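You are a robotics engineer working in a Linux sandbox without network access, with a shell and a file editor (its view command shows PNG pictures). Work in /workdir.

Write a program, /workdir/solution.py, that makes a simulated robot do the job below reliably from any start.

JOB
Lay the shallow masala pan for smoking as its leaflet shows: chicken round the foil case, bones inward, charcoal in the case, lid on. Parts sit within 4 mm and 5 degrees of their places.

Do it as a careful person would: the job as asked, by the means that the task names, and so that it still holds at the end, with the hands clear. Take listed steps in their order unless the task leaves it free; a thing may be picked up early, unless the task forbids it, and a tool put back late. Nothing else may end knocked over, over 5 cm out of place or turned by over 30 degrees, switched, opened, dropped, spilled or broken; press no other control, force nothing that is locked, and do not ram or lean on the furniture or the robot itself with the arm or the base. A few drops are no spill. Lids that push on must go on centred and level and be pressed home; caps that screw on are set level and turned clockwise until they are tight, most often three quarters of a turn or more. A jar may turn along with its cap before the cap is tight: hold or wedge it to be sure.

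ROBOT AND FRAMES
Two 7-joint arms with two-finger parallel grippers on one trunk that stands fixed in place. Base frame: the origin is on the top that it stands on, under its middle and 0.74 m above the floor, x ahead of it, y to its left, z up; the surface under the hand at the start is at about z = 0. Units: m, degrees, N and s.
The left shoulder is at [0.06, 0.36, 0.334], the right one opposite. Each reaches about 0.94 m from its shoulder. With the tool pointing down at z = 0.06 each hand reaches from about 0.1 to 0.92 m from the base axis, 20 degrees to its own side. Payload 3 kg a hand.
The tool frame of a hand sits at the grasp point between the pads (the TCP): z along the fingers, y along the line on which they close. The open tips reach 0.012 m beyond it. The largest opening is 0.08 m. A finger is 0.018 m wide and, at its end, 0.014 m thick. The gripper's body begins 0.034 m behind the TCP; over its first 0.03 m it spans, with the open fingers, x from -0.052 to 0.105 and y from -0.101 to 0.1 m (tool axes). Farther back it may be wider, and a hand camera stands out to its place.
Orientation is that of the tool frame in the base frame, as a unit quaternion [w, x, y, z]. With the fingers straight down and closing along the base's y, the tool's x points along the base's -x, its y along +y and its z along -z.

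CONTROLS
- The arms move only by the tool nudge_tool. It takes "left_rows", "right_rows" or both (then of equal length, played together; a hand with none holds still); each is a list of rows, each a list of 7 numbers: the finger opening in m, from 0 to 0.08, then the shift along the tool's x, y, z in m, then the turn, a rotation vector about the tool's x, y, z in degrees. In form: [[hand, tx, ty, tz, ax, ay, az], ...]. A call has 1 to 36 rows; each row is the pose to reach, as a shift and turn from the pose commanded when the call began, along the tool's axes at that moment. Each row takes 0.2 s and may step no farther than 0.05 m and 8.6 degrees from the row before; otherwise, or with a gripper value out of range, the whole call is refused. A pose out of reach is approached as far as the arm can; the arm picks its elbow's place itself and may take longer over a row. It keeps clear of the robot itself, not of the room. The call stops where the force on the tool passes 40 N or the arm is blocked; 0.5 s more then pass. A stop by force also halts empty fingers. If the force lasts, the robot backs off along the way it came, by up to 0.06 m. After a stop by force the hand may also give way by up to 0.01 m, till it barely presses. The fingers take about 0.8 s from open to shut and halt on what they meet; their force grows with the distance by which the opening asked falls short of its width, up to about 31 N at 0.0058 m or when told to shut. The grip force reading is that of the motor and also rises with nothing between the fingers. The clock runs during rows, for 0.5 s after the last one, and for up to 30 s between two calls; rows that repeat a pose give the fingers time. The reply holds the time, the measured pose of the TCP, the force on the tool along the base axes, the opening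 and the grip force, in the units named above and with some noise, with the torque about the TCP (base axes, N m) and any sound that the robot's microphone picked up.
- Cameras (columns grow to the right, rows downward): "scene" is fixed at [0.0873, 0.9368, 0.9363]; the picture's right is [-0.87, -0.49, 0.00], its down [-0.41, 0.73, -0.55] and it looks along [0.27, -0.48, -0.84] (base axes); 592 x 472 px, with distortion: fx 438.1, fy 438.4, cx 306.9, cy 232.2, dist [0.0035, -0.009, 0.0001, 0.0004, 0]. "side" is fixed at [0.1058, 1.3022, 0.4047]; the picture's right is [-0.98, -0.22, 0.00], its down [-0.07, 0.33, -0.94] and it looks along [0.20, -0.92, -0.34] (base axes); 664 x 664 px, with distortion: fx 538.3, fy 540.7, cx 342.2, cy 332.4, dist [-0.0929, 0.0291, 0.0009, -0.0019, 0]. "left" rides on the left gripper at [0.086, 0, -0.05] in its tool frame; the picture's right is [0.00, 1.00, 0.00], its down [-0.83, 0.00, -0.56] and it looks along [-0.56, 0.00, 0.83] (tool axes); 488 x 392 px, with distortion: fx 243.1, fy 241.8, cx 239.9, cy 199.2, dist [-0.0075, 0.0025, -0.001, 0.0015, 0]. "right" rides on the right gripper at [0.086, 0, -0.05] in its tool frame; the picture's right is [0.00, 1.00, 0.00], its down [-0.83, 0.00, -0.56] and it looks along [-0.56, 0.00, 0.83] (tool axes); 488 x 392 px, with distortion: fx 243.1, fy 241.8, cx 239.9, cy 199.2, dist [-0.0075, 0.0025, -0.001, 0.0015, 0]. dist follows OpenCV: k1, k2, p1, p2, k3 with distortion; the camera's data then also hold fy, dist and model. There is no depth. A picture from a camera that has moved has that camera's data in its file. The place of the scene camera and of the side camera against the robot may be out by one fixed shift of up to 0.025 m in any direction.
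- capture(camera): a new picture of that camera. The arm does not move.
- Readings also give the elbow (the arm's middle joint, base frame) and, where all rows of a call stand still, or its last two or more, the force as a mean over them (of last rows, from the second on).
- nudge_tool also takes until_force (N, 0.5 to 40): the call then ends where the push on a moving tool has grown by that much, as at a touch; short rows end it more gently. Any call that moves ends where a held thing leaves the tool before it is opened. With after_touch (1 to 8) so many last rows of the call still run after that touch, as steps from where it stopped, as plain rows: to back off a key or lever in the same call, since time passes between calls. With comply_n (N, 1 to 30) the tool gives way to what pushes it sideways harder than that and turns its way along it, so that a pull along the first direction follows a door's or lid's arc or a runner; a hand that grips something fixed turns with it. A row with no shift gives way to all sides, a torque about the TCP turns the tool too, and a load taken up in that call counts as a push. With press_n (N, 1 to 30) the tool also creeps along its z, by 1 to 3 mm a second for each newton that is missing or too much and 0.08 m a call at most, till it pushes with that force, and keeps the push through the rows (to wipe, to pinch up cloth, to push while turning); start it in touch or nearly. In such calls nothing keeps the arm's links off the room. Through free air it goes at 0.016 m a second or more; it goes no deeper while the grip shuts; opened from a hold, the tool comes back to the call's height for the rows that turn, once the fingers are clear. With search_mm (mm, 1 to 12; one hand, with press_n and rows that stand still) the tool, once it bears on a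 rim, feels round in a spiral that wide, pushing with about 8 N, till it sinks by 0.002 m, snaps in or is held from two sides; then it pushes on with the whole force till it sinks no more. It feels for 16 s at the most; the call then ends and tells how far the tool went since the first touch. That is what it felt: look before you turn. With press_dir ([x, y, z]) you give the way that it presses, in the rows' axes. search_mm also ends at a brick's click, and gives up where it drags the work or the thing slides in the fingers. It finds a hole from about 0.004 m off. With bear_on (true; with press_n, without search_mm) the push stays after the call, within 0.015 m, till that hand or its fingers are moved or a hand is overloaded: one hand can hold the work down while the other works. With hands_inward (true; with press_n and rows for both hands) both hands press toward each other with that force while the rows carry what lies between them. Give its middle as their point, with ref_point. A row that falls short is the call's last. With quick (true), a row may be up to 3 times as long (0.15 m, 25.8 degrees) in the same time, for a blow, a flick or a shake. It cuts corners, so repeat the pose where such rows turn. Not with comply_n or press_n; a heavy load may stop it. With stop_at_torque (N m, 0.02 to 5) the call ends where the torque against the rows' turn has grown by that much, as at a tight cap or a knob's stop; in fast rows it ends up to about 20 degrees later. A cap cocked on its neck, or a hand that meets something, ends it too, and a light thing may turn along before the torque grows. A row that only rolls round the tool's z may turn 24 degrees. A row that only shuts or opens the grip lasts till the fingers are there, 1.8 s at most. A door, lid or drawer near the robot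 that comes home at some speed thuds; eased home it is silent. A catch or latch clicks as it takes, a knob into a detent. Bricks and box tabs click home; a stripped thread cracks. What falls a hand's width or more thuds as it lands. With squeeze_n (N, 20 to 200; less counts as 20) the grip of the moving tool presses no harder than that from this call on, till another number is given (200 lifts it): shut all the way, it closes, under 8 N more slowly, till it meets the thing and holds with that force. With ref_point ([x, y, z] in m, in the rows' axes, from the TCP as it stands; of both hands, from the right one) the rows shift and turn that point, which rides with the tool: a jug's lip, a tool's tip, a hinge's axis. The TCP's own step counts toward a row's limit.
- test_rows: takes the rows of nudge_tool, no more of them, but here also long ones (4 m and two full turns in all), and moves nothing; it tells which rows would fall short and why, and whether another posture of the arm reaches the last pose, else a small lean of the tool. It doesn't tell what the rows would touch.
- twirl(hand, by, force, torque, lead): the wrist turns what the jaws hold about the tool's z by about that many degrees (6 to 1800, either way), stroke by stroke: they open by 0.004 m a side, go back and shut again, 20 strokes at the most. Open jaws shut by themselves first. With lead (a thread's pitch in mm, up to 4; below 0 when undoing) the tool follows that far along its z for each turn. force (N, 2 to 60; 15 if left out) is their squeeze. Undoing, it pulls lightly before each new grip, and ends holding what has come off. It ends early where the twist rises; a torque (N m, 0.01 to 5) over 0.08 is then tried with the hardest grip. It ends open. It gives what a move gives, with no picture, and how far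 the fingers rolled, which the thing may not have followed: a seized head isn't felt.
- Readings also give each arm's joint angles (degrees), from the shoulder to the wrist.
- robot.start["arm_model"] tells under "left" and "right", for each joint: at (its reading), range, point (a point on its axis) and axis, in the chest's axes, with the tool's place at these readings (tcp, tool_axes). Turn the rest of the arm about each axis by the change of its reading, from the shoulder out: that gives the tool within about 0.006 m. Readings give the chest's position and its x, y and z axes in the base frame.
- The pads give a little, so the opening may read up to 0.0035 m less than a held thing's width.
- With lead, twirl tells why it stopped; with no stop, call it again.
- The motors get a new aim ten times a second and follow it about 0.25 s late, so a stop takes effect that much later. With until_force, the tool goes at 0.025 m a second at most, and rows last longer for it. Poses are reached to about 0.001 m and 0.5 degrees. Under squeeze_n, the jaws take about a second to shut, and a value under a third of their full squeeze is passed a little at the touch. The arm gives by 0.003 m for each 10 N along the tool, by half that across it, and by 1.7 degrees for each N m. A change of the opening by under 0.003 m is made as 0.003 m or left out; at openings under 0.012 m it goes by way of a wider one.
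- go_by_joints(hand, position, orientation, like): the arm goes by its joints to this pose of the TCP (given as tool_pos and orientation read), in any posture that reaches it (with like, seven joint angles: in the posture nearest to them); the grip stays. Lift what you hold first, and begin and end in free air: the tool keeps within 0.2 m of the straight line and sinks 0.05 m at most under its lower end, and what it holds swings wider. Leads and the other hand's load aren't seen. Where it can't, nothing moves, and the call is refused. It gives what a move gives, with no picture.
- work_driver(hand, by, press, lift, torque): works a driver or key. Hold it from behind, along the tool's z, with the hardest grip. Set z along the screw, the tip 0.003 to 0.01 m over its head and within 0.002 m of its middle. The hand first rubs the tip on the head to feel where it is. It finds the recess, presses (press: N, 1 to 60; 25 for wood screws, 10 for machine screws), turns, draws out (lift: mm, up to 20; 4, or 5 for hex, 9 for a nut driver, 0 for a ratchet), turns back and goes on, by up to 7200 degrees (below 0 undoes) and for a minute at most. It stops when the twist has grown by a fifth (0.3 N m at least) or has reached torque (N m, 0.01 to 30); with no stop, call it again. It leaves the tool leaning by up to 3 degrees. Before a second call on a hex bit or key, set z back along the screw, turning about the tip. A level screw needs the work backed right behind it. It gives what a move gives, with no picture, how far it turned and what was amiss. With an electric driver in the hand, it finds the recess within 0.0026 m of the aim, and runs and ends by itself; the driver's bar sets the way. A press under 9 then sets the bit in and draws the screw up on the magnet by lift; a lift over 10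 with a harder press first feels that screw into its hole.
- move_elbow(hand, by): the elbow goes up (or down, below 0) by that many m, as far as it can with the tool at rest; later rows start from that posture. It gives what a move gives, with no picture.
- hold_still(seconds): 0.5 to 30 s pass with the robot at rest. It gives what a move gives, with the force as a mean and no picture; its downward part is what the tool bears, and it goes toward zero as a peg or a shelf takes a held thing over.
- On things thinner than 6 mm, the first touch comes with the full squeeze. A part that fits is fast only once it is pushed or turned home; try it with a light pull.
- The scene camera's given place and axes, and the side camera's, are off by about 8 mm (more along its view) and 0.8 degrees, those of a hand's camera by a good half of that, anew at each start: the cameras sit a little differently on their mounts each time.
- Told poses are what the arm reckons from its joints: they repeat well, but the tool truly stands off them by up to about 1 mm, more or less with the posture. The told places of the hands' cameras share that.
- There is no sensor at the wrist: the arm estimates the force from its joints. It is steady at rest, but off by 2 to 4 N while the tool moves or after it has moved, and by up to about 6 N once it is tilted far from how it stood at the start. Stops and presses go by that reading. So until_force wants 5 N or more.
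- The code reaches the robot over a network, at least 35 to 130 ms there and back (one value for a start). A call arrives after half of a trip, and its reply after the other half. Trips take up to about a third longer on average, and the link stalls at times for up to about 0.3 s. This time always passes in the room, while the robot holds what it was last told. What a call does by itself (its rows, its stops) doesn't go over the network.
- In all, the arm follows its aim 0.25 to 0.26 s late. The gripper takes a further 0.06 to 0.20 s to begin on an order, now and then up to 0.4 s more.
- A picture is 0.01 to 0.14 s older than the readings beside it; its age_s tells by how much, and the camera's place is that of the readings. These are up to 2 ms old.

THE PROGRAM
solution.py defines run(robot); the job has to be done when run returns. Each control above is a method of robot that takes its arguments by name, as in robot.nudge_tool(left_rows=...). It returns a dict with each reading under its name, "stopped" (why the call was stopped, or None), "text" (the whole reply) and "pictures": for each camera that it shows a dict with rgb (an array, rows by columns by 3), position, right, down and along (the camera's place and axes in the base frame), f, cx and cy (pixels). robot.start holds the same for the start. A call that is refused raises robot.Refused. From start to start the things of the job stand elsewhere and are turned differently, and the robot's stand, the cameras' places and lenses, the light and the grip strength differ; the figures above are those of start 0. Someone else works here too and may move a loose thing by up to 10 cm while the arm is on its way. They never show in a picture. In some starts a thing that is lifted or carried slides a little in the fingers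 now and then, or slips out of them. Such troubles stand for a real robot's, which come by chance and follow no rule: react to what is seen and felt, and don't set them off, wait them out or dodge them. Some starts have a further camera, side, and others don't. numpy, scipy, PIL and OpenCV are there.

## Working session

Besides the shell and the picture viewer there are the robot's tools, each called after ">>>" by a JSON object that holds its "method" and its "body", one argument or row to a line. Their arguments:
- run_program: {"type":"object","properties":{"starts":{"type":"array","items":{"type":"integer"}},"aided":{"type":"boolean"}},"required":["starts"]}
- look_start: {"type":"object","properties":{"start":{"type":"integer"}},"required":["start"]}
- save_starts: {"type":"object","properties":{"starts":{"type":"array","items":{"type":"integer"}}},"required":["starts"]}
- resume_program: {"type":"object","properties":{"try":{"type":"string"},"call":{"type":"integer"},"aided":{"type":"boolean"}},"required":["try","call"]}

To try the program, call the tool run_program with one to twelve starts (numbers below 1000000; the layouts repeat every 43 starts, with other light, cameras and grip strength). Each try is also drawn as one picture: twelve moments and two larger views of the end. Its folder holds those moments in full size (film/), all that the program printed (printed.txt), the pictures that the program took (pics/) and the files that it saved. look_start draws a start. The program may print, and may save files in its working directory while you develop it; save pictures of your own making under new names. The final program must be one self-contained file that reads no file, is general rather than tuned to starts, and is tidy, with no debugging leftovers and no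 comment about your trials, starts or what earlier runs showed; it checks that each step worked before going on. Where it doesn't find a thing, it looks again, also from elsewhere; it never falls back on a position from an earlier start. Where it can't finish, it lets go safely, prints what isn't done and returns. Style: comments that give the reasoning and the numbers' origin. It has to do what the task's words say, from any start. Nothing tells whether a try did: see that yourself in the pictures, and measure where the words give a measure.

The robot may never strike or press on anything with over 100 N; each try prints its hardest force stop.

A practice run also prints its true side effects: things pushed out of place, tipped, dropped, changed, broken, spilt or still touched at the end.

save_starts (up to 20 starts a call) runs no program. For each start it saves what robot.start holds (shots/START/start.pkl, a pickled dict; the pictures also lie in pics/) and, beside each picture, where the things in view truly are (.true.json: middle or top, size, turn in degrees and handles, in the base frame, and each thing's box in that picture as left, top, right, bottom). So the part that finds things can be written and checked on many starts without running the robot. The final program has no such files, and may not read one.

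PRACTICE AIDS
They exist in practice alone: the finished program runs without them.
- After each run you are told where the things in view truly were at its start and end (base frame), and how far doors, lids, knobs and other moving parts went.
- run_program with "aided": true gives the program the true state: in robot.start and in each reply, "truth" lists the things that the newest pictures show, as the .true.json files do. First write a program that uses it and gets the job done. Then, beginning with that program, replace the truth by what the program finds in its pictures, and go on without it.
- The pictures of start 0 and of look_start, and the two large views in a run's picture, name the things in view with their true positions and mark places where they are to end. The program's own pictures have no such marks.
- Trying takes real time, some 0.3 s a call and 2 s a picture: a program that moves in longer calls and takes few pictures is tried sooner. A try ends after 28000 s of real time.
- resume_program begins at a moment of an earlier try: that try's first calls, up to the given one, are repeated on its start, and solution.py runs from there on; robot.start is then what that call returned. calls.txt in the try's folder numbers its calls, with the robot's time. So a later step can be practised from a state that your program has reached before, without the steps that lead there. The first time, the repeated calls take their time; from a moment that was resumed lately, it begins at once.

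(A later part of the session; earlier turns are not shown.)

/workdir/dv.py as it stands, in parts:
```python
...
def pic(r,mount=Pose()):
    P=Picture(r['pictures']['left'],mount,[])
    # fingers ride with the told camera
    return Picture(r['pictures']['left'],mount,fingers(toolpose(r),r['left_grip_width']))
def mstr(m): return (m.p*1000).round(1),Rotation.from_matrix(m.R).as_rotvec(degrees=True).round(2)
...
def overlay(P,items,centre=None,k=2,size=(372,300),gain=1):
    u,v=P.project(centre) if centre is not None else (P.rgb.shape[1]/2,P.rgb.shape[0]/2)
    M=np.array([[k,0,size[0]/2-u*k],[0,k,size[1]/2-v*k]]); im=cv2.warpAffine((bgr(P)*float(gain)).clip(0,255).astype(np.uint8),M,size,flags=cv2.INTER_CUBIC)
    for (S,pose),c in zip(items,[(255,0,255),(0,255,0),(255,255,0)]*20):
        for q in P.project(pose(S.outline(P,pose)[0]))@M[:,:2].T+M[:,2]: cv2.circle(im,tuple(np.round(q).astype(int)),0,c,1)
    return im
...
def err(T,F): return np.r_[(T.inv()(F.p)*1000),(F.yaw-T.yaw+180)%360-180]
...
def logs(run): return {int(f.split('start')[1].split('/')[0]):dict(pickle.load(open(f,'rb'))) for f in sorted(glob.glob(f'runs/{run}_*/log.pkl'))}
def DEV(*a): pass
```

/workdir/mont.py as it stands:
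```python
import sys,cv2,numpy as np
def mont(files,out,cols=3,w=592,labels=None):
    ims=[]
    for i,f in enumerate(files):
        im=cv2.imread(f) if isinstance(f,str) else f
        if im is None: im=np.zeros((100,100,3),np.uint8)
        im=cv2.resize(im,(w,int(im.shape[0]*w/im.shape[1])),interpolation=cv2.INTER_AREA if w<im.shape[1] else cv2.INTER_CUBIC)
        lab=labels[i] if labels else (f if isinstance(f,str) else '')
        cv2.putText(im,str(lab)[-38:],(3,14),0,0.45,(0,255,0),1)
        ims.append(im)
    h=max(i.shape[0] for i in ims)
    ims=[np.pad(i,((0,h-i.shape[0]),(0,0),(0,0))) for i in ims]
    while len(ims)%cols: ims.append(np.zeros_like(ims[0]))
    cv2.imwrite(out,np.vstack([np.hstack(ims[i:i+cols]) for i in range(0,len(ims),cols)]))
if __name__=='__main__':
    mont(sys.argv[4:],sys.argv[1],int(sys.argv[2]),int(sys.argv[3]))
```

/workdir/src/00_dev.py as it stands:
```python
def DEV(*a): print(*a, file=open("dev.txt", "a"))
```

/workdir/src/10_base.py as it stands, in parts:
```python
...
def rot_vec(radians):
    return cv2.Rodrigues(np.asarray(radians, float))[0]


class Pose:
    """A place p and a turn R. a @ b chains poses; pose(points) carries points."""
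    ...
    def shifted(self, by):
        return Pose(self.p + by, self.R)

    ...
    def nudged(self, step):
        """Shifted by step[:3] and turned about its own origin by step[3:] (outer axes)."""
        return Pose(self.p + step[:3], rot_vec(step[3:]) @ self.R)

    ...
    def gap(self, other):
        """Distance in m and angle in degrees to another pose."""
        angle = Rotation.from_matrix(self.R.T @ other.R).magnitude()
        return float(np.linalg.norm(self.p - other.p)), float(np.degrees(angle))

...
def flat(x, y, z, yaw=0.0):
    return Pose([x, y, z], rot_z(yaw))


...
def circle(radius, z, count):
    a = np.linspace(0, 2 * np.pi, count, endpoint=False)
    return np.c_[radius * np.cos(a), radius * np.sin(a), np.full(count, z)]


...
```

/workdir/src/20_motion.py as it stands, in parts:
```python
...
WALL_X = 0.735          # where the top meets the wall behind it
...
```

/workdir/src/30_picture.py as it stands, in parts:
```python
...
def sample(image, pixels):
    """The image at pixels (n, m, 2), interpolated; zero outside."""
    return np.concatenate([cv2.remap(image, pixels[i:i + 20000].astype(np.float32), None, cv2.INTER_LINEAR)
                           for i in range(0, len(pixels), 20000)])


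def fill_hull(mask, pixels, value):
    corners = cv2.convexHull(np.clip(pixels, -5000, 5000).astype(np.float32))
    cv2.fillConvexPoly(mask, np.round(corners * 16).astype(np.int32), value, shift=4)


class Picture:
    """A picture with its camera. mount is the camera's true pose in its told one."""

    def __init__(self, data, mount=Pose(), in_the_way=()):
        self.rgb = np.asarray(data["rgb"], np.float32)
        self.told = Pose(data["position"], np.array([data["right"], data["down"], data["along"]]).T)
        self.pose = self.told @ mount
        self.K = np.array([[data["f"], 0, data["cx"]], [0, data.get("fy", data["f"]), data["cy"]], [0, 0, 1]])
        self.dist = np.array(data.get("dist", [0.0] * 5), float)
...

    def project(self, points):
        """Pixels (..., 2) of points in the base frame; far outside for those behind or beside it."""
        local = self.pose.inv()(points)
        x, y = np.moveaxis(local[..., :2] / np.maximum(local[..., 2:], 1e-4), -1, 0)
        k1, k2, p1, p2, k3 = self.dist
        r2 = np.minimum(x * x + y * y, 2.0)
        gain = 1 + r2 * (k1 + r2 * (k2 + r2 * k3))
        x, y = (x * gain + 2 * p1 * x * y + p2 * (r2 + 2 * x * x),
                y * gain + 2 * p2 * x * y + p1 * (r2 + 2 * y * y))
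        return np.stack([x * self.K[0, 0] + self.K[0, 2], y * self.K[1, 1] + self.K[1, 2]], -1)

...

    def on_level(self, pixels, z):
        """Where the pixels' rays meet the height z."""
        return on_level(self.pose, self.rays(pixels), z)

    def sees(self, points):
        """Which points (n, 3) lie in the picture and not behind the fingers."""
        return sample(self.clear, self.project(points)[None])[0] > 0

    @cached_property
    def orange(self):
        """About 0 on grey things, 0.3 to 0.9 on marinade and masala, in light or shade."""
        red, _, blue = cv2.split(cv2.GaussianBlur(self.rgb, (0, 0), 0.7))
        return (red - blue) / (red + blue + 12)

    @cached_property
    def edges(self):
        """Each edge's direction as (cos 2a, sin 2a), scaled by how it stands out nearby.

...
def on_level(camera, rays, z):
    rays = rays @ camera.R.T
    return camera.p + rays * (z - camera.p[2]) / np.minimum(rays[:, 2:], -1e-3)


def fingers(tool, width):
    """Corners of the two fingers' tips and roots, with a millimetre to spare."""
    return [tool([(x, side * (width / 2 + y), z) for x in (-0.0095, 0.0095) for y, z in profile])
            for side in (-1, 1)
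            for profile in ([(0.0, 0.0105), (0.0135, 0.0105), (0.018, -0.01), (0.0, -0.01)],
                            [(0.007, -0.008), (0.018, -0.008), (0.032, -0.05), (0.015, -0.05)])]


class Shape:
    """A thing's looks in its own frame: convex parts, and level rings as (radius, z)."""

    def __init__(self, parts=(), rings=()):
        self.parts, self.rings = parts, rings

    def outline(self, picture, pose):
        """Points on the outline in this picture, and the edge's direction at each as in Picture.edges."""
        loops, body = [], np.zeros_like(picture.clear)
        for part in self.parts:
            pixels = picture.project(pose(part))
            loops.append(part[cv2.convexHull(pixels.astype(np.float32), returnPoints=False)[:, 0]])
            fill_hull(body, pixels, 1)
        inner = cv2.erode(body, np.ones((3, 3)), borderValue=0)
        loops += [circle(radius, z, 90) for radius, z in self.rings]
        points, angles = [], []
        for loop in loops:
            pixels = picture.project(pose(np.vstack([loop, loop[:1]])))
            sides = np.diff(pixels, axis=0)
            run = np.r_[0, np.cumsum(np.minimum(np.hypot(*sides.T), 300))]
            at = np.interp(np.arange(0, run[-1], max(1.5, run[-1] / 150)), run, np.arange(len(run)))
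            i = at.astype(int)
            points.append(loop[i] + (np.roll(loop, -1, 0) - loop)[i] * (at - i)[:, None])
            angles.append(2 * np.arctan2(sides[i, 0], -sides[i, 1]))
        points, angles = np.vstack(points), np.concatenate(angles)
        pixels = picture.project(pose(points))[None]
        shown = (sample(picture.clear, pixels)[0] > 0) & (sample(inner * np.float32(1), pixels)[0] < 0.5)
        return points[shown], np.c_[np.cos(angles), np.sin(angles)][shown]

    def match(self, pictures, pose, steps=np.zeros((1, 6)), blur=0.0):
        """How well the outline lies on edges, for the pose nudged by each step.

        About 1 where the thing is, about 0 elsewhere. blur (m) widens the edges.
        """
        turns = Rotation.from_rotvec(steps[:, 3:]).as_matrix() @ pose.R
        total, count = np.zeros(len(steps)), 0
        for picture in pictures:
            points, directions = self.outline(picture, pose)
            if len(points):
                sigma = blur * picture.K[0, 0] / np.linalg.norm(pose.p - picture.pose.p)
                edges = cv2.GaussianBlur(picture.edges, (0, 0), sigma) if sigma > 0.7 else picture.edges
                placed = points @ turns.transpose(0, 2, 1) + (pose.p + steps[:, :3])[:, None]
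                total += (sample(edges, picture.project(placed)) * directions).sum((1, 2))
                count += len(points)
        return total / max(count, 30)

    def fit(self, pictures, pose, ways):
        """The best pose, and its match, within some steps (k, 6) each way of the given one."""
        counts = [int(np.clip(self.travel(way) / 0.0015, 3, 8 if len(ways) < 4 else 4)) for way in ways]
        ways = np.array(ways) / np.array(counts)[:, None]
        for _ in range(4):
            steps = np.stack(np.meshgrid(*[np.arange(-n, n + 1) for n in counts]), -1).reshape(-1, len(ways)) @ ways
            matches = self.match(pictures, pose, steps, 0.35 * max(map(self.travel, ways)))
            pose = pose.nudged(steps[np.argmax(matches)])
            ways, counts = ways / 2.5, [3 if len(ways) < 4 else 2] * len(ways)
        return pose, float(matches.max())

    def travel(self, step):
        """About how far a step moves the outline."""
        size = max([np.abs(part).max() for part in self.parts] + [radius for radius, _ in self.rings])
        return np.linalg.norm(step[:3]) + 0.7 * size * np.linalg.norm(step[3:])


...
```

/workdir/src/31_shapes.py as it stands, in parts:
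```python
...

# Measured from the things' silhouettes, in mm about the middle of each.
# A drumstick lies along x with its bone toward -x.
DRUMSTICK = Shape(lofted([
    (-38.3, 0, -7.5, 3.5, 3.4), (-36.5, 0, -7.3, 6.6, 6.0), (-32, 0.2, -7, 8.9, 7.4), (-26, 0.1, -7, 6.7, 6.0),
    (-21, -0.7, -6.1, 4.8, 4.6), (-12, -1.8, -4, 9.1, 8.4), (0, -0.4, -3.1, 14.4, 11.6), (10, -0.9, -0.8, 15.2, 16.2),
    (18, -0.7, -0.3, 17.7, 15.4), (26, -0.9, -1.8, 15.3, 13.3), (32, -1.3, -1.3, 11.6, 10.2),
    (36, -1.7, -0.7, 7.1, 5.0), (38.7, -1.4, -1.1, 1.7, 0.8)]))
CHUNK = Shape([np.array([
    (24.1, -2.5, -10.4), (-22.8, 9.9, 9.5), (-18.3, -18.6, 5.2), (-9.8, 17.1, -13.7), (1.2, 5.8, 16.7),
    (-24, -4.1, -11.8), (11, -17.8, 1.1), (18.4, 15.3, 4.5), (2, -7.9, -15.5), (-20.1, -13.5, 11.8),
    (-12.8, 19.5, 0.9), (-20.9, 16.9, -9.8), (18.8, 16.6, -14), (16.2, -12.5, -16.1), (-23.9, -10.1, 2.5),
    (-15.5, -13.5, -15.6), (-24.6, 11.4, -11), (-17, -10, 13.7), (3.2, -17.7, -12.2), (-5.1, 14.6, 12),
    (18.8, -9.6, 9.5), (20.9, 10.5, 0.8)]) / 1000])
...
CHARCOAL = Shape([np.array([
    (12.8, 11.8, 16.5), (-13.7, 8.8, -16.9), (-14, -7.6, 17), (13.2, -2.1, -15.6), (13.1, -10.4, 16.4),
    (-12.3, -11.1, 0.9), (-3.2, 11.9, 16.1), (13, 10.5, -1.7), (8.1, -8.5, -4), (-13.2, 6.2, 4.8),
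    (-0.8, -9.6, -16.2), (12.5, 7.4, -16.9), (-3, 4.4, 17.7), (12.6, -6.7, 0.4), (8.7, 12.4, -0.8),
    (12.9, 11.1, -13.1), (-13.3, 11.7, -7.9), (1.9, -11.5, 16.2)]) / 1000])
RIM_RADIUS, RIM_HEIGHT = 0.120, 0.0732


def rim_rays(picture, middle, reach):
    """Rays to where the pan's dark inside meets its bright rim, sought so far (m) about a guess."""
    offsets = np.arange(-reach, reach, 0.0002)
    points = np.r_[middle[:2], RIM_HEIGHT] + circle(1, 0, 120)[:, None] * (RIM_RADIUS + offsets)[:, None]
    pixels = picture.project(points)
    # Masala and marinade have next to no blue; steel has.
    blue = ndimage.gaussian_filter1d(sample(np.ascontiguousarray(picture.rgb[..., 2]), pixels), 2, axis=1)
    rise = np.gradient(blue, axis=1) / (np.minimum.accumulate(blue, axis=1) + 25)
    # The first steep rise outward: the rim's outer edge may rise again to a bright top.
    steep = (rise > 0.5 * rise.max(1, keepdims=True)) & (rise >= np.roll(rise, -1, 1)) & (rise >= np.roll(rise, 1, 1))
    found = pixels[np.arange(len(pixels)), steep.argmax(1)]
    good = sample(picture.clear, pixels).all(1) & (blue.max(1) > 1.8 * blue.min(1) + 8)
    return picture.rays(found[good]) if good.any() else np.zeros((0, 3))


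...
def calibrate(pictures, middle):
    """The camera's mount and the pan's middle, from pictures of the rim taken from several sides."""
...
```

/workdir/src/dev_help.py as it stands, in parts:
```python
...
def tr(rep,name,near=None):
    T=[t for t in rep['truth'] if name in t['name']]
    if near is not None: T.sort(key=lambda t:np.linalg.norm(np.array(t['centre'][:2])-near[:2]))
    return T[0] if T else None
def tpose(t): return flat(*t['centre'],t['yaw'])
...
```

View /workdir/v/a.png

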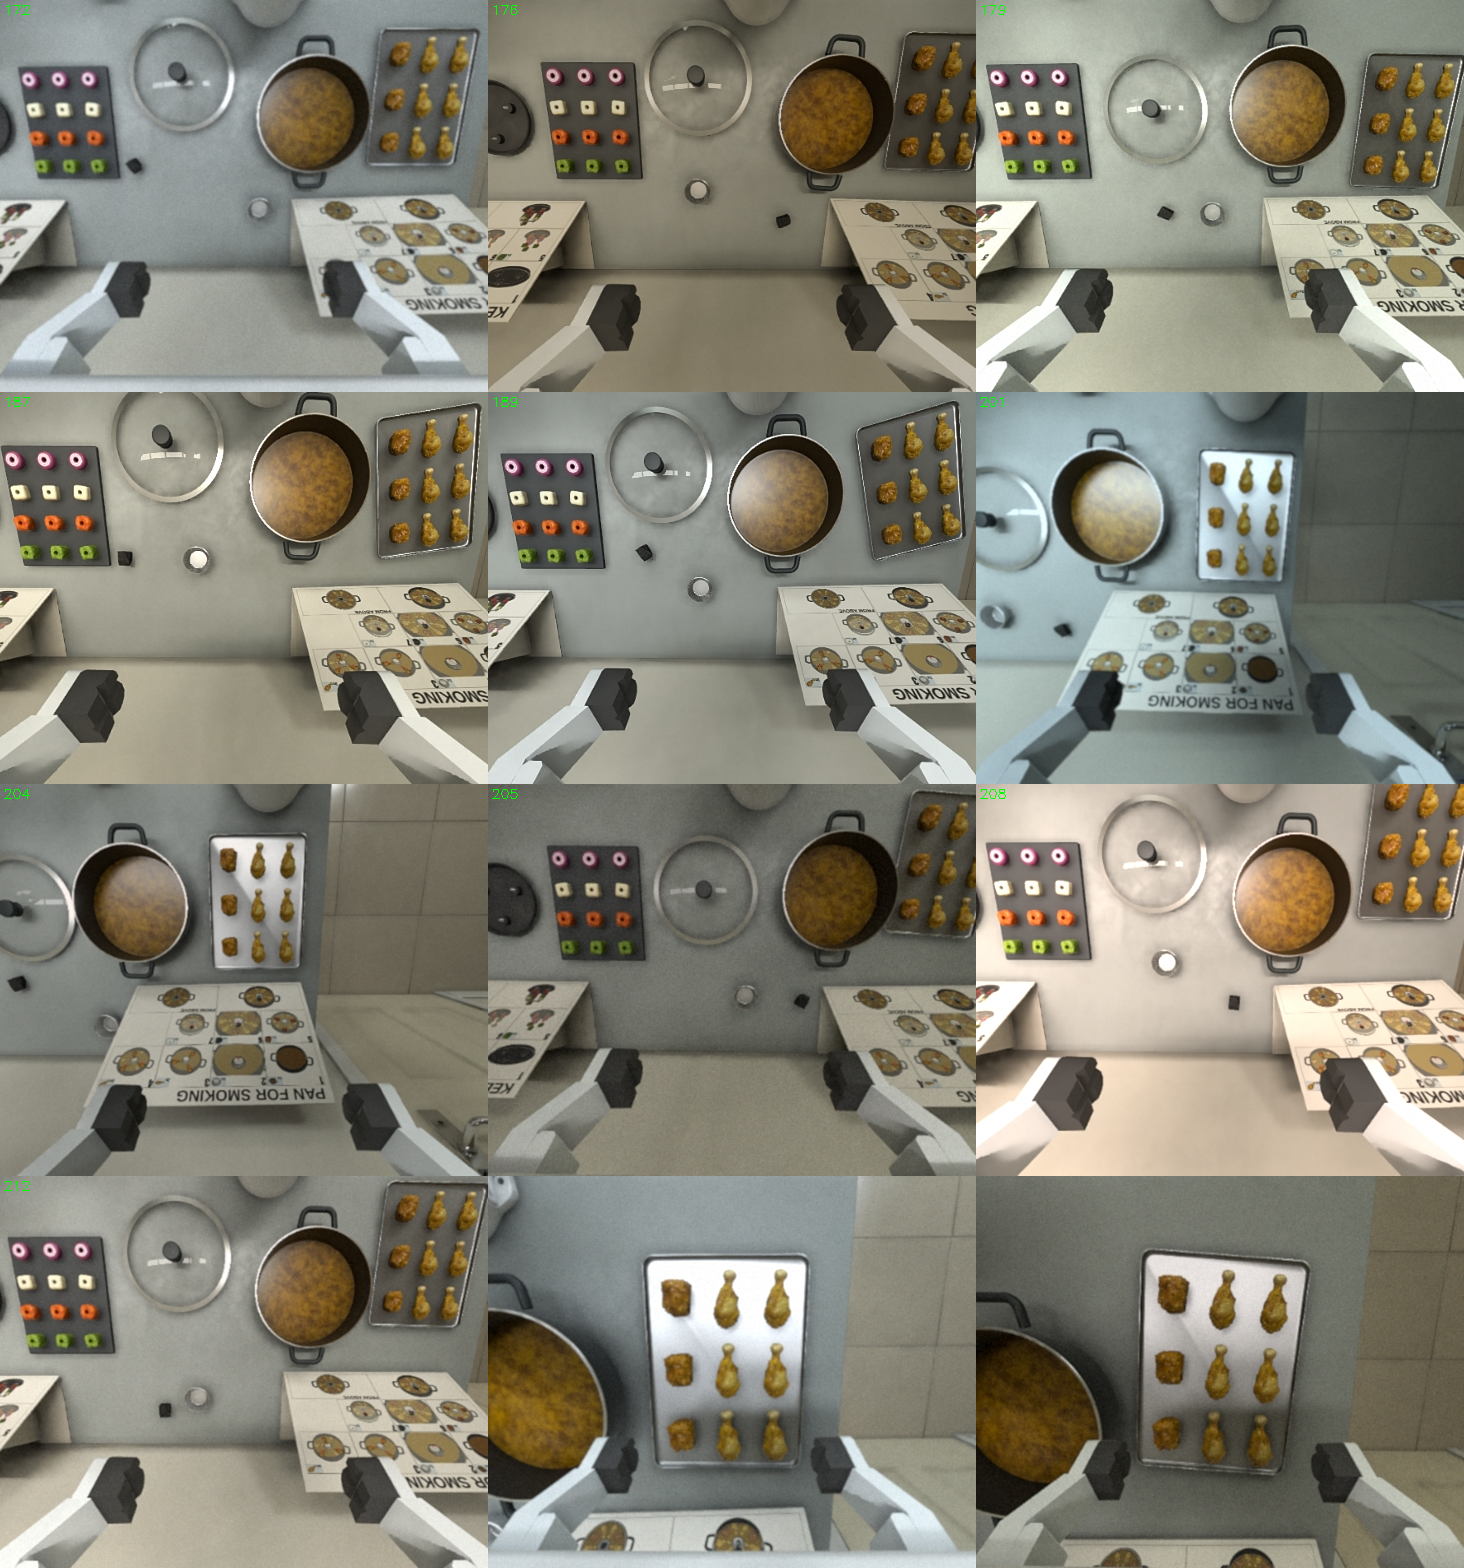

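```bash
cd /workdir && python3 - <<'E'
s=open('src/30_picture.py').read()
a=s.index('class Picture'); b=s.index('    def project')
s=s[:a]+'''def hand_in_view(tool, width):
    """Corners of the gripper's body and of its fingers' tips and roots, with a millimetre to spare."""
    body = [(x, y, z) for x in (0, 0.033) for y in (-0.06, 0.06) for z in (-0.034, -0.05)]
    fingers = [[(x, side * (width / 2 + y), z) for x in (-0.0095, 0.0095) for y, z in profile]
               for side in (-1, 1)
               for profile in ([(0.0, 0.0105), (0.0135, 0.0105), (0.018, -0.01), (0.0, -0.01)],
                               [(0.007, -0.008), (0.018, -0.008), (0.032, -0.05), (0.015, -0.05)])]
    return [tool(corners) for corners in [body, *fingers]]


class Picture:
    """A picture with its camera. mount is the camera's true pose in its told one."""

    def __init__(self, data, mount=Pose(), hand=()):
        self.rgb = np.asarray(data["rgb"], np.float32)
        self.told = Pose(data["position"], np.array([data["right"], data["down"], data["along"]]).T)
        self.pose = self.told @ mount
        self.K = np.array([[data["f"], 0, data["cx"]], [0, data.get("fy", data["f"]), data["cy"]], [0, 0, 1]])
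        self.dist = np.array(data.get("dist", [0.0] * 5), float)
        self.hand = self.mask(hand)
        self.clear = np.pad(1 - self.hand[3:-3, 3:-3], 3)

    def mask(self, parts):
        """1 where any of these convex parts shows."""
        mask = np.zeros(self.rgb.shape[:2], np.float32)
        for part in parts:
            corners = cv2.convexHull(np.clip(self.project(part), -5000, 5000).astype(np.float32))
            cv2.fillConvexPoly(mask, np.round(corners * 16).astype(np.int32), 1, shift=4)
        return mask

'''+s[b:]
a=s.index('def fill_hull'); b=s.index('def hand_in_view'); s=s[:a]+s[b:]
a=s.index('    def on_level(self'); b=s.index('    @cached_property\n    def edges')
s=s[:a]+'''    def at(self, image, points):
        """An image of this picture's size at points (n, 3) of the base frame."""
        return sample(image, self.project(points)[:, None])[:, 0]

    def sees(self, points):
        """Which points lie in the picture and not behind the hand."""
        return self.at(self.clear, points) > 0.99

    @cached_property
    def orange(self):
        """About 0 on grey things, 0.5 to 0.9 on marinade, in light or shade. The fingers give the grey."""
        grey = np.median(self.rgb[self.hand > 0], axis=0)
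        red, _, blue = cv2.split(cv2.GaussianBlur(self.rgb * (grey.mean() / grey), (0, 0), 0.7))
        return (red - blue) / (red + blue + 12)

    @cached_property
    def shade(self):
        """Brightness as a share of that round about: under 0.5 on a small black thing."""
        brightness = cv2.GaussianBlur(self.rgb.max(2), (0, 0), 0.7)
        return brightness / (cv2.medianBlur(brightness.astype(np.uint8), 101) + np.float32(1))

'''+s[b:]
a=s.index('def fingers'); s=s[:a]+'''class Shape:
    """A thing's looks in its own frame: convex parts, and closed lines that show as edges."""

    def __init__(self, parts=(), lines=()):
        self.parts, self.lines = list(parts), list(lines)
        self.size = np.abs(np.vstack(self.parts + self.lines)[:, :2]).max()

    def outline(self, picture, pose):
        """Points on the outline in this picture, and the edge's direction at each as in Picture.edges."""
        hulls = [part[cv2.convexHull(picture.project(pose(part)).astype(np.float32), returnPoints=False)[:, 0]]
                 for part in self.parts]
        points, angles = [], []
        for loop in hulls + self.lines:
            sides = np.diff(picture.project(pose(np.vstack([loop, loop[:1]]))), axis=0)
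            run = np.r_[0, np.cumsum(np.minimum(np.hypot(*sides.T), 300))]
            at = np.interp(np.arange(0, run[-1], max(1.5, run[-1] / 150)), run, np.arange(len(run)))
            i = at.astype(int)
            points.append(loop[i] + (np.roll(loop, -1, 0) - loop)[i] * (at - i)[:, None])
            angles.append(2 * np.arctan2(sides[i, 0], -sides[i, 1]))
        points, angles = np.vstack(points), np.concatenate(angles)
        shown = picture.sees(pose(points))
        if len(self.parts) > 1:
            inner = cv2.erode(picture.mask([pose(part) for part in self.parts]), np.ones((3, 3)))
            shown &= picture.at(inner, pose(points)) < 0.5
        return points[shown], np.c_[np.cos(angles), np.sin(angles)][shown]

    def match(self, pictures, pose, steps=np.zeros((1, 6)), blur=0.0):
        """How well the outline lies on edges, for the pose nudged by each step.

        About 1 where the thing is, about 0 elsewhere. blur (m) widens the edges.
        """
        turns = (Rotation.from_rotvec(steps[:, 3:]).as_matrix() @ pose.R).transpose(0, 2, 1)
        total, count = np.zeros(len(steps)), 0
        for picture in pictures:
            points, directions = self.outline(picture, pose)
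            sigma = blur * picture.K[0, 0] / np.linalg.norm(pose.p - picture.pose.p)
            edges = cv2.GaussianBlur(picture.edges, (0, 0), sigma) if sigma > 0.7 else picture.edges
            for some in np.array_split(np.arange(len(steps)), len(steps) // 2000 + 1) if len(points) else ():
                placed = points @ turns[some] + (pose.p + steps[some, :3])[:, None]
                total[some] += (sample(edges, picture.project(placed)) * directions).sum((1, 2))
            count += len(points)
        return total / max(count, 30)

    def fit(self, pictures, pose, ways, rounds=4):
        """The best match, and its pose, within some steps (k, 6) each way of the given pose."""
        travels = np.linalg.norm(ways[:, :3], axis=1) + 0.7 * self.size * np.linalg.norm(ways[:, 3:], axis=1)
        most, least = (8, 3) if len(ways) < 4 else (4, 2)
        counts = np.clip(travels / 0.0015, least, most).astype(int)
        ways, blur = ways / counts[:, None], 0.35 * (travels / counts).max()
        for _ in range(rounds):
            steps = np.stack(np.meshgrid(*[np.arange(-n, n + 1) for n in counts]), -1).reshape(-1, len(ways)) @ ways
            matches = self.match(pictures, pose, steps, blur)
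            pose = pose.nudged(steps[np.argmax(matches)])
            ways, blur, counts = ways / 2.5, blur / 2.5, [least] * len(ways)
        return float(matches.max()), pose


def sliding(shift, degrees=0.0, lift=0.0):
    """The ways in which a thing on a level surface may be off."""
    ways = np.diag([shift, shift, lift, 0, 0, np.radians(degrees)])
    return ways[ways.any(1)]
'''
s=s.replace('''    return np.concatenate([cv2.remap(image, pixels[i:i + 20000].astype(np.float32), None, cv2.INTER_LINEAR)
                           for i in range(0, len(pixels), 20000)])''','''    return cv2.remap(image, pixels.astype(np.float32), None, cv2.INTER_LINEAR)''')
open('src/30_picture.py','w').write(s)

s=open('src/31_shapes.py').read()
a=s.index('RIM_RADIUS, RIM')
s=s[:a]+'''# The round things count from the middle of their foot.
CASE = Shape(lines=[circle(0.032, 0.028, 60)])
LID = Shape(lines=[circle(0.125, 0.009, 120), circle(0.112, 0.013, 120), circle(0.0185, 0.056, 30)])
RIM_RADIUS, RIM_HEIGHT = 0.120, 0.0732      # the inner edge of the pan's bright rim
RIM = Shape(lines=[circle(RIM_RADIUS, RIM_HEIGHT, 150)])
HANDLES = Shape([part * [side, 1, 1] for side in (-1, 1) for part in tube(0.0055, [
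    (0.126, 0.0352, 0.058), (0.149, 0.0322, 0.058), (0.158, 0.027, 0.058), (0.1615, 0.016, 0.058),
    (0.1615, -0.016, 0.058), (0.158, -0.027, 0.058), (0.149, -0.0322, 0.058), (0.126, -0.0352, 0.058)])])
LEAFLET = Shape(lines=[np.array([(0, -0.21, 0.002), (0, 0.21, 0.002), (0.153, 0.21, 0.265), (0.153, -0.21, 0.265)])])


# ---------------------------------------------------------------- the pan's rim as a gauge

'''+s[s.index('def rim_rays'):]
s=s.replace('''# Measured from''','''def tube(radius, path):
    ball = radius * np.vstack([circle(np.cos(a), np.sin(a), 12) for a in np.radians([-70, -35, 0, 35, 70])])
    return [np.vstack([ball + a, ball + b]) for a, b in zip(path, path[1:])]


# Measured from''')
open('src/31_shapes.py','w').write(s)
s=open('dv.py').read().replace("fingers(toolpose","hand_in_view(toolpose").replace("    P=Picture(r['pictures']['left'],mount,[])\n","")
open('dv.py','w').write(s)
E
cat > src/32_spotting.py <<'E'


# ---------------------------------------------------------------- spotting things in a picture

def top_grid(spacing, z):
    """Points (n, m, 3) over all of the top that the left arm can reach."""
    x, y = np.meshgrid(np.arange(0.03, WALL_X, spacing), np.arange(-0.45, 1.05, spacing))
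    return np.dstack([x, y, np.full_like(x, z)])


def peaks(values, least, apart):
    """Where a map has its separate maxima above a least value, the highest first."""
    rows, columns = np.nonzero((values == ndimage.maximum_filter(values, 2 * apart + 1)) & (values > least))
    kept = []
    for spot in sorted(zip(rows, columns), key=lambda spot: -values[spot]):
        if all(np.hypot(*np.subtract(spot, other)) > apart for other in kept):
            kept.append(spot)
    return kept


def rings(shape, picture, z=0.0):
    """The best matches, with their poses, of a round thing standing at height z."""
    grid = top_grid(0.004, z)
    middle = on_level(picture.pose, np.array([[0, -0.2, 1.0]]), z)[0]
    inside = sample(picture.clear, picture.project(grid)) > 0
    matches = np.zeros(inside.shape)
    matches[inside] = shape.match([picture], Pose(middle), np.pad(grid[inside] - middle, ((0, 0), (0, 3))), 0.0015)
    found = [shape.fit([picture], Pose(grid[spot]), sliding(0.005), 3) for spot in peaks(matches, 0.1, 5)[:25]]
    return sorted(found, key=lambda pair: -pair[0])


def blobs(picture, mask, z, least, most):
    """The middles, at height z, of the places where a mask is so thick (as a radius in m)."""
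    grid = top_grid(0.002, z)
    inside = ndimage.binary_fill_holes(sample(mask * picture.clear, picture.project(grid)) > 0.5)
    radius = ndimage.gaussian_filter(ndimage.distance_transform_edt(inside) * 0.002, 1)
    return [grid[spot] for spot in peaks(radius, least, 12) if radius[spot] < most]


def turned(shape, pictures, point, rests, thickest=(0, 0, 0)):
    """Matches and poses, the best first, of a thing whose thickest place is near a point.

    rests are the poses in which it may lie on a level surface at the point's height.
    """
    poses = [flat(*point, yaw) @ rest @ Pose(-np.array(thickest)) for rest in rests for yaw in range(0, 360, 15)]
    rough = sorted((shape.fit(pictures, pose, sliding(0.008), 1) for pose in poses), key=lambda pair: -pair[0])
    return sorted((shape.fit(pictures, pose, sliding(0.004, 10)) for _, pose in rough[:8]), key=lambda pair: -pair[0])


def leaflets(picture):
    """The poses of the leaflets along the wall: the middle of each one's lower edge."""
    ways = np.array([[0.03, 0, 0, 0, 0, 0], [0, 0.03, 0, 0, 0, 0], [0, 0, 0, 0, 0, np.radians(5)]])
    found = []
    for match, pose in sorted((LEAFLET.fit([picture], flat(0.53, y, 0), ways) for y in np.arange(-0.7, 1.0, 0.05)),
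                              key=lambda pair: -pair[0]):
        DEV("leaflet", round(match, 2), pose.p.round(3), round(pose.yaw, 1))
        if match > 0.5 and all(abs(pose.p[1] - other.p[1]) > 0.42 for _, other in found):
            found.append((match, pose))
    return found
E
cat > c8.py <<'E'
from dv import *
import time
G=logs('026'); np.set_printoptions(precision=3); MO={}
for n,D in G.items():
    P=pic(D['overview']); T=D['overview']; t0=time.time(); o=f'{n} '
    for name,S in (('masala',RIM),('lid',LID),('case',CASE)):
        R=rings(S,P); t=tr(T,name)
        if not t: o+=f'| {name} none {R[0][0]:.2f} '; continue
        d=[np.linalg.norm(p.p[:2]-t['centre'][:2]) for _,p in R]; k=int(np.argmin(d))
        o+=f'| {name} rank {k} d {d[k]*1000:.0f} m {R[k][0]:.2f} other {R[1 if k==0 else 0][0]:.2f} '
        if name=='masala': pan=R[0][1]; o+=f'or {np.median(P.at(P.orange,pan(circle(0.05,0.008,30)))):.2f} '
    print(o,[(round(m,2),p.p[:2],round(p.yaw,1)) for m,p in leaflets(P)],round(time.time()-t0,1))
    if 'tray' in D:
        Ps=[pic(D[k]) for k in D if k=='overview' or 'calib' in k]; m,c,e=calibrate(Ps,pan.p); MO[n]=m; t=tr(T,'masala')
        h=HANDLES.fit(Ps,flat(*c,0,0),sliding(0,15)); lf=[tr(r,'smoking') for r in D.values() if tr(r,'smoking')]
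        print('    ',mstr(m),((c-t['centre'][:2])*1000).round(1),round(e,2),'yaw',round(h[0],2),round(h[1].yaw,1),t['yaw'],[(z,round(HANDLES.match(Ps,h[1].shifted([0,0,z]))[0],2)) for z in(-.004,-.002,.002,.004)],lf and (lf[0]['centre'],lf[0]['yaw']))
pickle.dump({n:(m.p,m.R) for n,m in MO.items()},open('mounts026.pkl','wb'))
E
python3 c8.py
```

```text
172 | masala rank 0 d 6 m 1.42 other 0.54 or 0.40 | lid rank 0 d 4 m 0.99 other 0.77 | case rank 2 d 7 m 0.80 other 0.90  [(1.8, array([ 0.54 , -0.373]), 0.3), (1.38, array([0.526, 0.637]), 1.7)] 3.1
     (array([ 1.7,  2.9, -8.9]), array([-0.06, -0.04,  0.06])) [0.7 0.4] 0.18 yaw 0.97 0.6 0.0 [(-0.004, np.float64(0.79)), (-0.002, np.float64(0.92)), (0.002, np.float64(0.84)), (0.004, np.float64(0.7))] ([0.628, 0.643, 0.133], -88.0)
176 | masala rank 0 d 4 m 2.02 other 0.81 or 0.56 | lid rank 0 d 1 m 1.34 other 0.74 | case rank 0 d 4 m 1.12 other 0.82  [(2.16, array([ 0.54 , -0.283]), -0.1), (2.1, array([0.538, 0.774]), -1.7), (0.54, array([0.544, 0.139]), -1.1)] 2.9
     (array([-4.5, -2.1,  5.8]), array([ 0.05,  0.25, -0.06])) [ 0.9 -0.8] 0.16 yaw 1.01 -4.8 -5.0 [(-0.004, np.float64(0.85)), (-0.002, np.float64(1.02)), (0.002, np.float64(0.82)), (0.004, np.float64(0.64))] ([0.631, 0.767, 0.133], -92.0)
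179 | masala rank 0 d 7 m 2.03 other 0.98 or 0.38 | lid rank 0 d 5 m 1.18 other 0.73 | case rank 0 d 5 m 1.20 other 0.94  [(2.14, array([ 0.537, -0.381]), -0.0), (1.65, array([0.526, 0.63 ]), 1.0), (0.51, array([0.523, 0.052]), 0.2)] 2.6
     (array([3.8, 2.8, 3.3]), array([-0.11, -0.27,  0.29])) [-0.5 -0.2] 0.17 yaw 0.94 1.8 -178.0 [(-0.004, np.float64(0.83)), (-0.002, np.float64(1.0)), (0.002, np.float64(0.8)), (0.004, np.float64(0.66))] ([0.629, 0.631, 0.133], -90.0)
187 | masala rank 0 d 20 m 1.28 other 1.00 or 0.35 | lid rank 0 d 18 m 1.06 other 0.75 | case rank 0 d 14 m 0.99 other 0.88  [(2.06, array([ 0.526, -0.392]), 0.8), (1.43, array([0.515, 0.643]), 2.9)] 2.8
     (array([ 3.1,  1.7, 14.5]), array([-0.79,  0.13, -0.06])) [-0.5 -0.6] 0.16 yaw 0.95 -2.9 -3.0 [(-0.004, np.float64(0.8)), (-0.002, np.float64(0.98)), (0.002, np.float64(0.79)), (0.004, np.float64(0.66))] ([0.624, 0.649, 0.133], -88.0)
189 | masala rank 0 d 4 m 2.28 other 0.71 or 0.24 | lid rank 0 d 4 m 1.46 other 0.90 | case rank 0 d 7 m 1.02 other 0.94  [(2.25, array([ 0.535, -0.377]), 0.1), (2.02, array([0.517, 0.637]), 1.4), (0.57, array([0.495, 0.079]), 0.3)] 2.9
     (array([ 0.2, -1.5,  0.5]), array([-0.4 , -0.19, -0.  ])) [ 0.1 -0. ] 0.16 yaw 0.97 0.9 1.0 [(-0.004, np.float64(0.82)), (-0.002, np.float64(1.01)), (0.002, np.float64(0.8)), (0.004, np.float64(0.64))] ([0.617, 0.637, 0.133], -89.0)
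201 | masala rank 0 d 9 m 1.79 other 1.12 or 0.14 | lid rank 0 d 25 m 0.97 other 0.74 | case rank 0 d 12 m 1.50 other 1.29  [(1.61, array([0.532, 0.241]), -1.6), (0.79, array([0.567, 0.668]), -2.6), (0.78, array([ 0.531, -0.185]), -2.8)] 3.1
204 | masala rank 0 d 6 m 1.90 other 1.03 or 0.19 | lid rank 0 d 9 m 1.21 other 0.74 | case rank 2 d 6 m 1.14 other 1.38  [(1.52, array([0.534, 0.245]), 1.7), (1.21, array([0.56 , 0.679]), 0.8), (0.76, array([ 0.55 , -0.182]), 2.6)] 3.0
205 | masala rank 0 d 4 m 1.51 other 0.67 or 0.54 | lid rank 0 d 5 m 1.20 other 0.68 | case rank 1 d 10 m 0.78 other 0.78  [(1.67, array([ 0.528, -0.276]), -1.2), (1.64, array([0.541, 0.752]), -0.1), (0.51, array([0.5  , 0.176]), -2.0)] 2.7
     (array([-2.3,  3.2, -3.4]), array([ 0.08, -0.05, -0.58])) [-0.3 -1. ] 0.16 yaw 0.91 -0.1 0.0 [(-0.004, np.float64(0.82)), (-0.002, np.float64(0.94)), (0.002, np.float64(0.78)), (0.004, np.float64(0.61))] ([0.636, 0.754, 0.133], -89.0)
208 | masala rank 0 d 15 m 1.28 other 0.79 or 0.37 | lid rank 0 d 16 m 0.88 other 0.77 | case rank 1 d 10 m 1.10 other 1.40  [(2.01, array([ 0.53 , -0.388]), 0.4), (1.54, array([0.528, 0.654]), 2.1)] 2.8
     (array([ 2.5,  4.9, 15.6]), array([-0.17, -0.25,  0.18])) [ 0.8 -0.3] 0.18 yaw 1.04 -2.2 -2.0 [(-0.004, np.float64(0.89)), (-0.002, np.float64(1.06)), (0.002, np.float64(0.83)), (0.004, np.float64(0.66))] ([0.631, 0.655, 0.133], -88.0)
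212 | masala rank 0 d 5 m 1.91 other 0.70 or 0.40 | lid rank 0 d 8 m 1.10 other 0.73 | case rank 1 d 6 m 0.90 other 0.98  [(2.03, array([ 0.534, -0.384]), 0.1), (1.78, array([0.525, 0.619]), -0.1)] 3.0
     (array([-1.4, -0.8,  6. ]), array([-0.31,  0.21,  0.14])) [-0.3 -0.3] 0.18 yaw 0.98 -1.6 -2.0 [(-0.004, np.float64(0.76)), (-0.002, np.float64(0.96)), (0.002, np.float64(0.82)), (0.004, np.float64(0.66))] ([0.626, 0.618, 0.133], -90.0)
```

```bash
cd /workdir && sed -i 's/, 0\.058)/, 0.057)/g' src/31_shapes.py && cat > c9.py <<'E'
from dv import *
import time
G=logs('026'); np.set_printoptions(precision=3); MO={n:Pose(*v) for n,v in pickle.load(open('mounts026.pkl','rb')).items()}
def rot_x(d): return rot_vec([np.radians(d),0,0])
CASE2=Shape(lines=[circle(0.032,0.028,60),circle(0.0205,0.003,60)])
LY=Pose([0,0,0.0116],rot_x(92))
def second(R):
    return next((m for m,p in R[1:] if p.gap(R[0][1])[1]>25),0)
for n,m in MO.items():
    D=G[n]; P=pic(D['overview'],m); T=dict(truth=[t for r in D.values() for t in r['truth']]); o=f'{n} '; t0=time.time()
    lf=[p for s,p in leaflets(P) if s>1]; cover=P.mask([p(LEAFLET.lines[0]) for p in lf]); pan=np.array(tr(T,'masala')['centre']); lid=np.array(tr(T,'lid')['centre'])
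    def free(p): return P.at(cover,p[None])[0]<0.5 and np.hypot(*(p-pan)[:2])>0.14 and np.hypot(*(p-lid)[:2])>0.135
    for S in (CASE,CASE2):
        R=[r for r in rings(S,P) if free(r[1].p)]; t=tr(T,'case')
        d=[np.linalg.norm(p.p[:2]-t['centre'][:2]) for _,p in R]; k=int(np.argmin(d)); j=1 if k==0 else 0
        o+=f'| case rank {k} d {d[k]*1000:.0f} m {R[k][0]:.2f} other {R[j][0]:.2f} {R[j][1].p[:2]} '
        Q=pic(D['case'],m); s,p=S.fit([Q],R[k][1],sliding(0.012)); o+=f'near {s:.2f} {((p.p-t["centre"])*1000)[:2].round(1)}'
    print(o)
    t=tr(T,'charcoal'); B=[b for b in blobs(P,np.float32(P.shade<0.55),0.012,0.007,0.024) if free(b)]
    o='    coal blobs '+str([(b[:2]-t['centre'][:2]).round(3).tolist() for b in B]); 
    for tags in (['coal a'],['coal b'],['coal a','coal b']):
        R=turned(CHARCOAL,[pic(D[k],m) for k in tags],np.r_[np.array(t['centre'][:2])+0.003,0],[LY]); o+=f' {R[0][0]:.2f}/{second(R):.2f} {err(tpose(t),R[0][1])[[0,1,3]].round(1)}'
    print(o)
    B=[b for b in blobs(P,np.float32(P.orange>0.42),0.02,0.009,0.03) if free(b)]; ts=list({tuple(t['centre']):t for t in T['truth'] if 'marinated' in t['name']}.values())
    near=[min(np.linalg.norm(b[:2]-t['centre'][:2]) for t in ts)<0.03 for b in B]; print('    overview blobs',sum(near),[b[:2].round(2).tolist() for b,k in zip(B,near) if not k])
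    P=pic(D['tray'],m); cover=P.mask([p(LEAFLET.lines[0]) for p in lf]); o='    '
    for b in [b for b in blobs(P,np.float32(P.orange>0.42),0.02,0.009,0.03) if free(b)]:
        t=min(ts,key=lambda t:np.linalg.norm(b[:2]-t['centre'][:2])); b[2]=0.004
        A=turned(DRUMSTICK,[P],b,[Pose([0,0,0.0155])],(0.016,0,0)); C=turned(CHUNK,[P],b,[Pose([0,0,0.0158])])
        if 'drum' not in t['name']: A,C=C,A
        o+=f"{t['name'][10]} {A[0][0]:.2f}/{second(A):.2f}/{C[0][0]:.2f} {err(tpose(t),A[0][1])[3]:.0f} | "
    print(o,round(time.time()-t0))
E
python3 c9.py
```

```text
172 | case rank 0 d 4 m 0.79 other 0.64 [0.46  0.029] near 1.21 [1.4 0.7]| case rank 0 d 4 m 0.86 other 0.76 [0.452 0.028] near 1.16 [-0.3  0.4]
    coal blobs [[-0.033, -0.062], [0.287, -0.272], [0.213, -0.264], [0.013, -0.058], [0.015, -0.132], [0.015, -0.204], [0.003, 0.002], [-0.203, -0.06], [0.287, 0.44], [-0.195, -0.204]] 1.73/1.58 [-0.1 -0.3  0.3] 1.61/0.99 [-0.8 -0.3  1.1] 1.64/1.20 [-0.3 -0.3  0.5]
    overview blobs 8 [[0.38, -0.13], [0.38, -0.2], [0.38, -0.06]]
    t 1.73/1.41/0.60 -0 | t 1.12/0.96/0.49 0 | t 1.89/1.41/0.64 0 | d 0.76/0.41/0.63 0 | d 0.55/0.38/0.65 -3 |  4
176 | case rank 0 d 1 m 1.07 other 0.80 [0.448 0.06 ] near 1.22 [-0.3  0.7]| case rank 0 d 1 m 1.45 other 0.80 [0.59  0.443] near 1.33 [0.3 0.3]
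    coal blobs [[0.146, -0.588], [0.098, -0.586], [-0.128, -0.518], [-0.182, -0.682], [-0.356, -0.51], [-0.002, 0.0], [-0.15, 0.41], [-0.332, -0.38], [-0.326, -0.682], [-0.086, 0.088]] 1.76/1.43 [ 0.3 -0.4 -0.8] 1.87/1.11 [ 1.8  0.3 -0.4] 1.53/1.09 [ 0.5 -0.  -0.6]
    overview blobs 8 [[0.38, -0.1], [0.38, -0.03], [0.38, 0.04]]
    t 2.18/1.68/0.72 -0 | t 1.36/1.02/0.57 1 | t 2.20/1.48/0.67 -0 | d 1.39/0.44/0.99 0 | d 0.70/0.37/0.73 1 | d 0.49/0.39/0.60 -20 |  4
179 | case rank 0 d 2 m 1.20 other 0.80 [ 0.248 -0.034] near 1.30 [0.2 1.3]| case rank 0 d 1 m 1.42 other 0.69 [0.573 0.167] near 1.32 [0.  1.2]
    coal blobs [[0.162, -0.414], [-0.094, 0.298], [-0.164, -0.2], [0.076, -0.404], [-0.116, -0.2], [-0.114, -0.274], [-0.114, -0.346], [-0.338, -0.196], [0.162, 0.276], [-0.002, 0.0], [-0.34, -0.27], [-0.324, -0.344]] 2.05/1.72 [0.7 0.1 0. ] 1.90/1.03 [1.5 0.8 0.5] 1.88/1.34 [0.9 0.3 0.2]
    overview blobs 9 [[0.38, -0.13], [0.38, -0.2], [0.38, -0.06]]
    t 2.06/1.57/0.62 0 | t 1.38/1.01/0.59 2 | d 1.30/0.39/0.93 1 | t 2.13/1.42/0.65 -0 | d 0.69/0.37/0.63 2 | d 0.41/0.38/0.54 -18 |  4
187 | case rank 0 d 16 m 0.98 other 0.81 [ 0.247 -0.035] near 1.19 [-1.3  1. ]| case rank 0 d 1 m 1.38 other 0.75 [0.46  0.021] near 1.20 [-1.3  0.5]
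    coal blobs [[-0.016, 0.425], [-0.05, -0.057], [-0.004, -0.055], [-0.002, -0.201], [0.0, -0.129], [0.274, 0.447], [0.182, -0.261], [0.274, -0.281], [-0.05, -0.211], [0.0, 0.001], [-0.212, -0.057], [-0.212, -0.199], [-0.188, -0.237]] 2.25/1.94 [-0.2 -0.7 -0. ] 2.00/1.31 [-0.2 -0.8  0.8] 2.13/1.52 [-0.2 -0.7  0.3]
    overview blobs 9 [[0.38, -0.06], [0.38, -0.13], [0.38, -0.2]]
    t 1.85/1.31/0.67 0 | t 2.12/1.68/0.62 1 | t 1.40/1.06/0.59 3 | d 0.46/0.39/0.60 14 |  3
189 | case rank 0 d 4 m 1.02 other 0.78 [ 0.247 -0.034] near 1.36 [-1.6  2. ]| case rank 0 d 1 m 1.30 other 0.74 [0.438 0.09 ] near 1.31 [-1.5  1.7]
    coal blobs [[0.295, -0.335], [-0.029, -0.127], [0.213, -0.329], [0.295, 0.359], [0.031, 0.333], [0.013, -0.123], [0.017, -0.197], [0.019, -0.269], [-0.003, -0.001], [-0.027, -0.285], [-0.195, -0.125], [-0.201, -0.267]] 2.29/1.95 [-0.8 -0.7 -0.9] 2.16/0.99 [-1.1 -1.2 -0.1] 2.19/1.30 [-0.9 -0.8 -0.7]
    overview blobs 9 [[0.38, -0.06], [0.38, -0.13], [0.38, -0.2]]
    t 2.19/1.73/0.67 1 | t 2.07/1.49/0.67 0 | t 1.33/1.01/0.54 2 | d 0.46/0.45/0.66 -158 |  4
205 | case rank 0 d 8 m 0.77 other 0.68 [ 0.326 -0.09 ] near 1.42 [ 1.1 -1.1]| case rank 1 d 3 m 0.71 other 0.82 [0.584 0.492] near 1.18 [-0.2 -0.5]
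    coal blobs [[0.155, -0.633], [-0.179, -0.733], [-0.123, -0.563], [0.001, -0.001], [-0.333, -0.559], [-0.329, -0.419], [-0.349, -0.485], [0.087, -0.629], [0.123, 0.113], [-0.317, -0.733], [-0.187, 0.355], [-0.411, 0.235]] 1.55/1.24 [-0.3 -0.6 -0.5] 1.45/0.96 [-1.  -0.3 -0.2] 1.49/0.99 [-0.5 -0.5 -0.6]
    overview blobs 7 [[0.38, -0.1], [0.38, -0.03], [0.38, 0.04]]
    t 1.18/0.92/0.48 4 | t 1.79/1.46/0.65 1 | t 1.88/1.35/0.61 1 | d 0.73/0.40/0.62 0 | d 0.45/0.38/0.54 19 |  4
208 | case rank 0 d 17 m 1.04 other 0.77 [ 0.246 -0.034] near 1.03 [0.2 1.9]| case rank 0 d 1 m 1.39 other 0.69 [0.59  0.343] near 1.35 [-0.4  0.9]
    coal blobs [[-0.175, -0.379], [-0.139, -0.375], [0.147, -0.597], [-0.097, 0.101], [-0.131, -0.523], [0.055, -0.581], [-0.129, -0.449], [-0.003, -0.003], [-0.345, -0.377], [-0.337, -0.521], [-0.229, 0.451], [0.147, 0.141]] 1.88/1.66 [-0.4  0.6 -1. ] 1.83/1.19 [0.3 0.  0.6] 1.79/1.27 [-0.2  0.4 -0.7]
    overview blobs 9 [[0.38, -0.06], [0.38, -0.2]]
    t 1.41/1.04/0.58 2 | t 2.11/1.67/0.61 0 | d 0.53/0.50/0.67 17 |  3
212 | case rank 0 d 4 m 0.86 other 0.73 [ 0.245 -0.035] near 1.54 [-0.4  0.6]| case rank 0 d 4 m 0.88 other 0.82 [0.632 0.1  ] near 1.22 [-0.5  0.6]
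    coal blobs [[0.103, -0.35], [-0.221, -0.138], [-0.175, -0.134], [0.103, 0.318], [0.017, -0.34], [-0.175, -0.208], [-0.173, -0.28], [-0.003, 0.0], [-0.391, -0.13], [-0.221, -0.292], [-0.405, -0.198], [-0.387, -0.274]] 1.59/1.40 [-0.  -0.6 -0.2] 1.82/1.23 [ 0.5 -1.9  0.4] 1.60/1.13 [ 0.3 -1.   0.3]
    overview blobs 9 [[0.38, -0.13], [0.38, -0.06], [0.38, -0.2]]
    t 1.24/0.95/0.53 2 | t 1.87/1.50/0.58 -1 | t 1.95/1.38/0.63 1 | d 0.82/0.39/0.63 -1 | d 0.48/0.48/0.60 17 |  4
```

```bash
cd /workdir && cat > t5.py <<'E'
from dv import *
G=logs('026'); MO={n:Pose(*v) for n,v in pickle.load(open('mounts026.pkl','rb')).items()}; ims=[]
for n in (172,187,208):
    D=G[n]; P=pic(D['tray'],MO[n]); ts=[t for t in D['tray']['truth'] if 'drum' in t['name']]
    ims+=[overlay(P,[(DRUMSTICK,tpose(t)) for t in ts],None,1.5,(488,392)),cv2.applyColorMap((P.orange*255).clip(0,255).astype(np.uint8),cv2.COLORMAP_JET)]
    P=pic(D['overview'],MO[n]); ims.append(cv2.applyColorMap((P.shade*200).clip(0,255).astype(np.uint8),cv2.COLORMAP_JET))
mont(ims,'v/a.png',3,488,['']*9)
E
python3 t5.py
```

```text
(no output)
```

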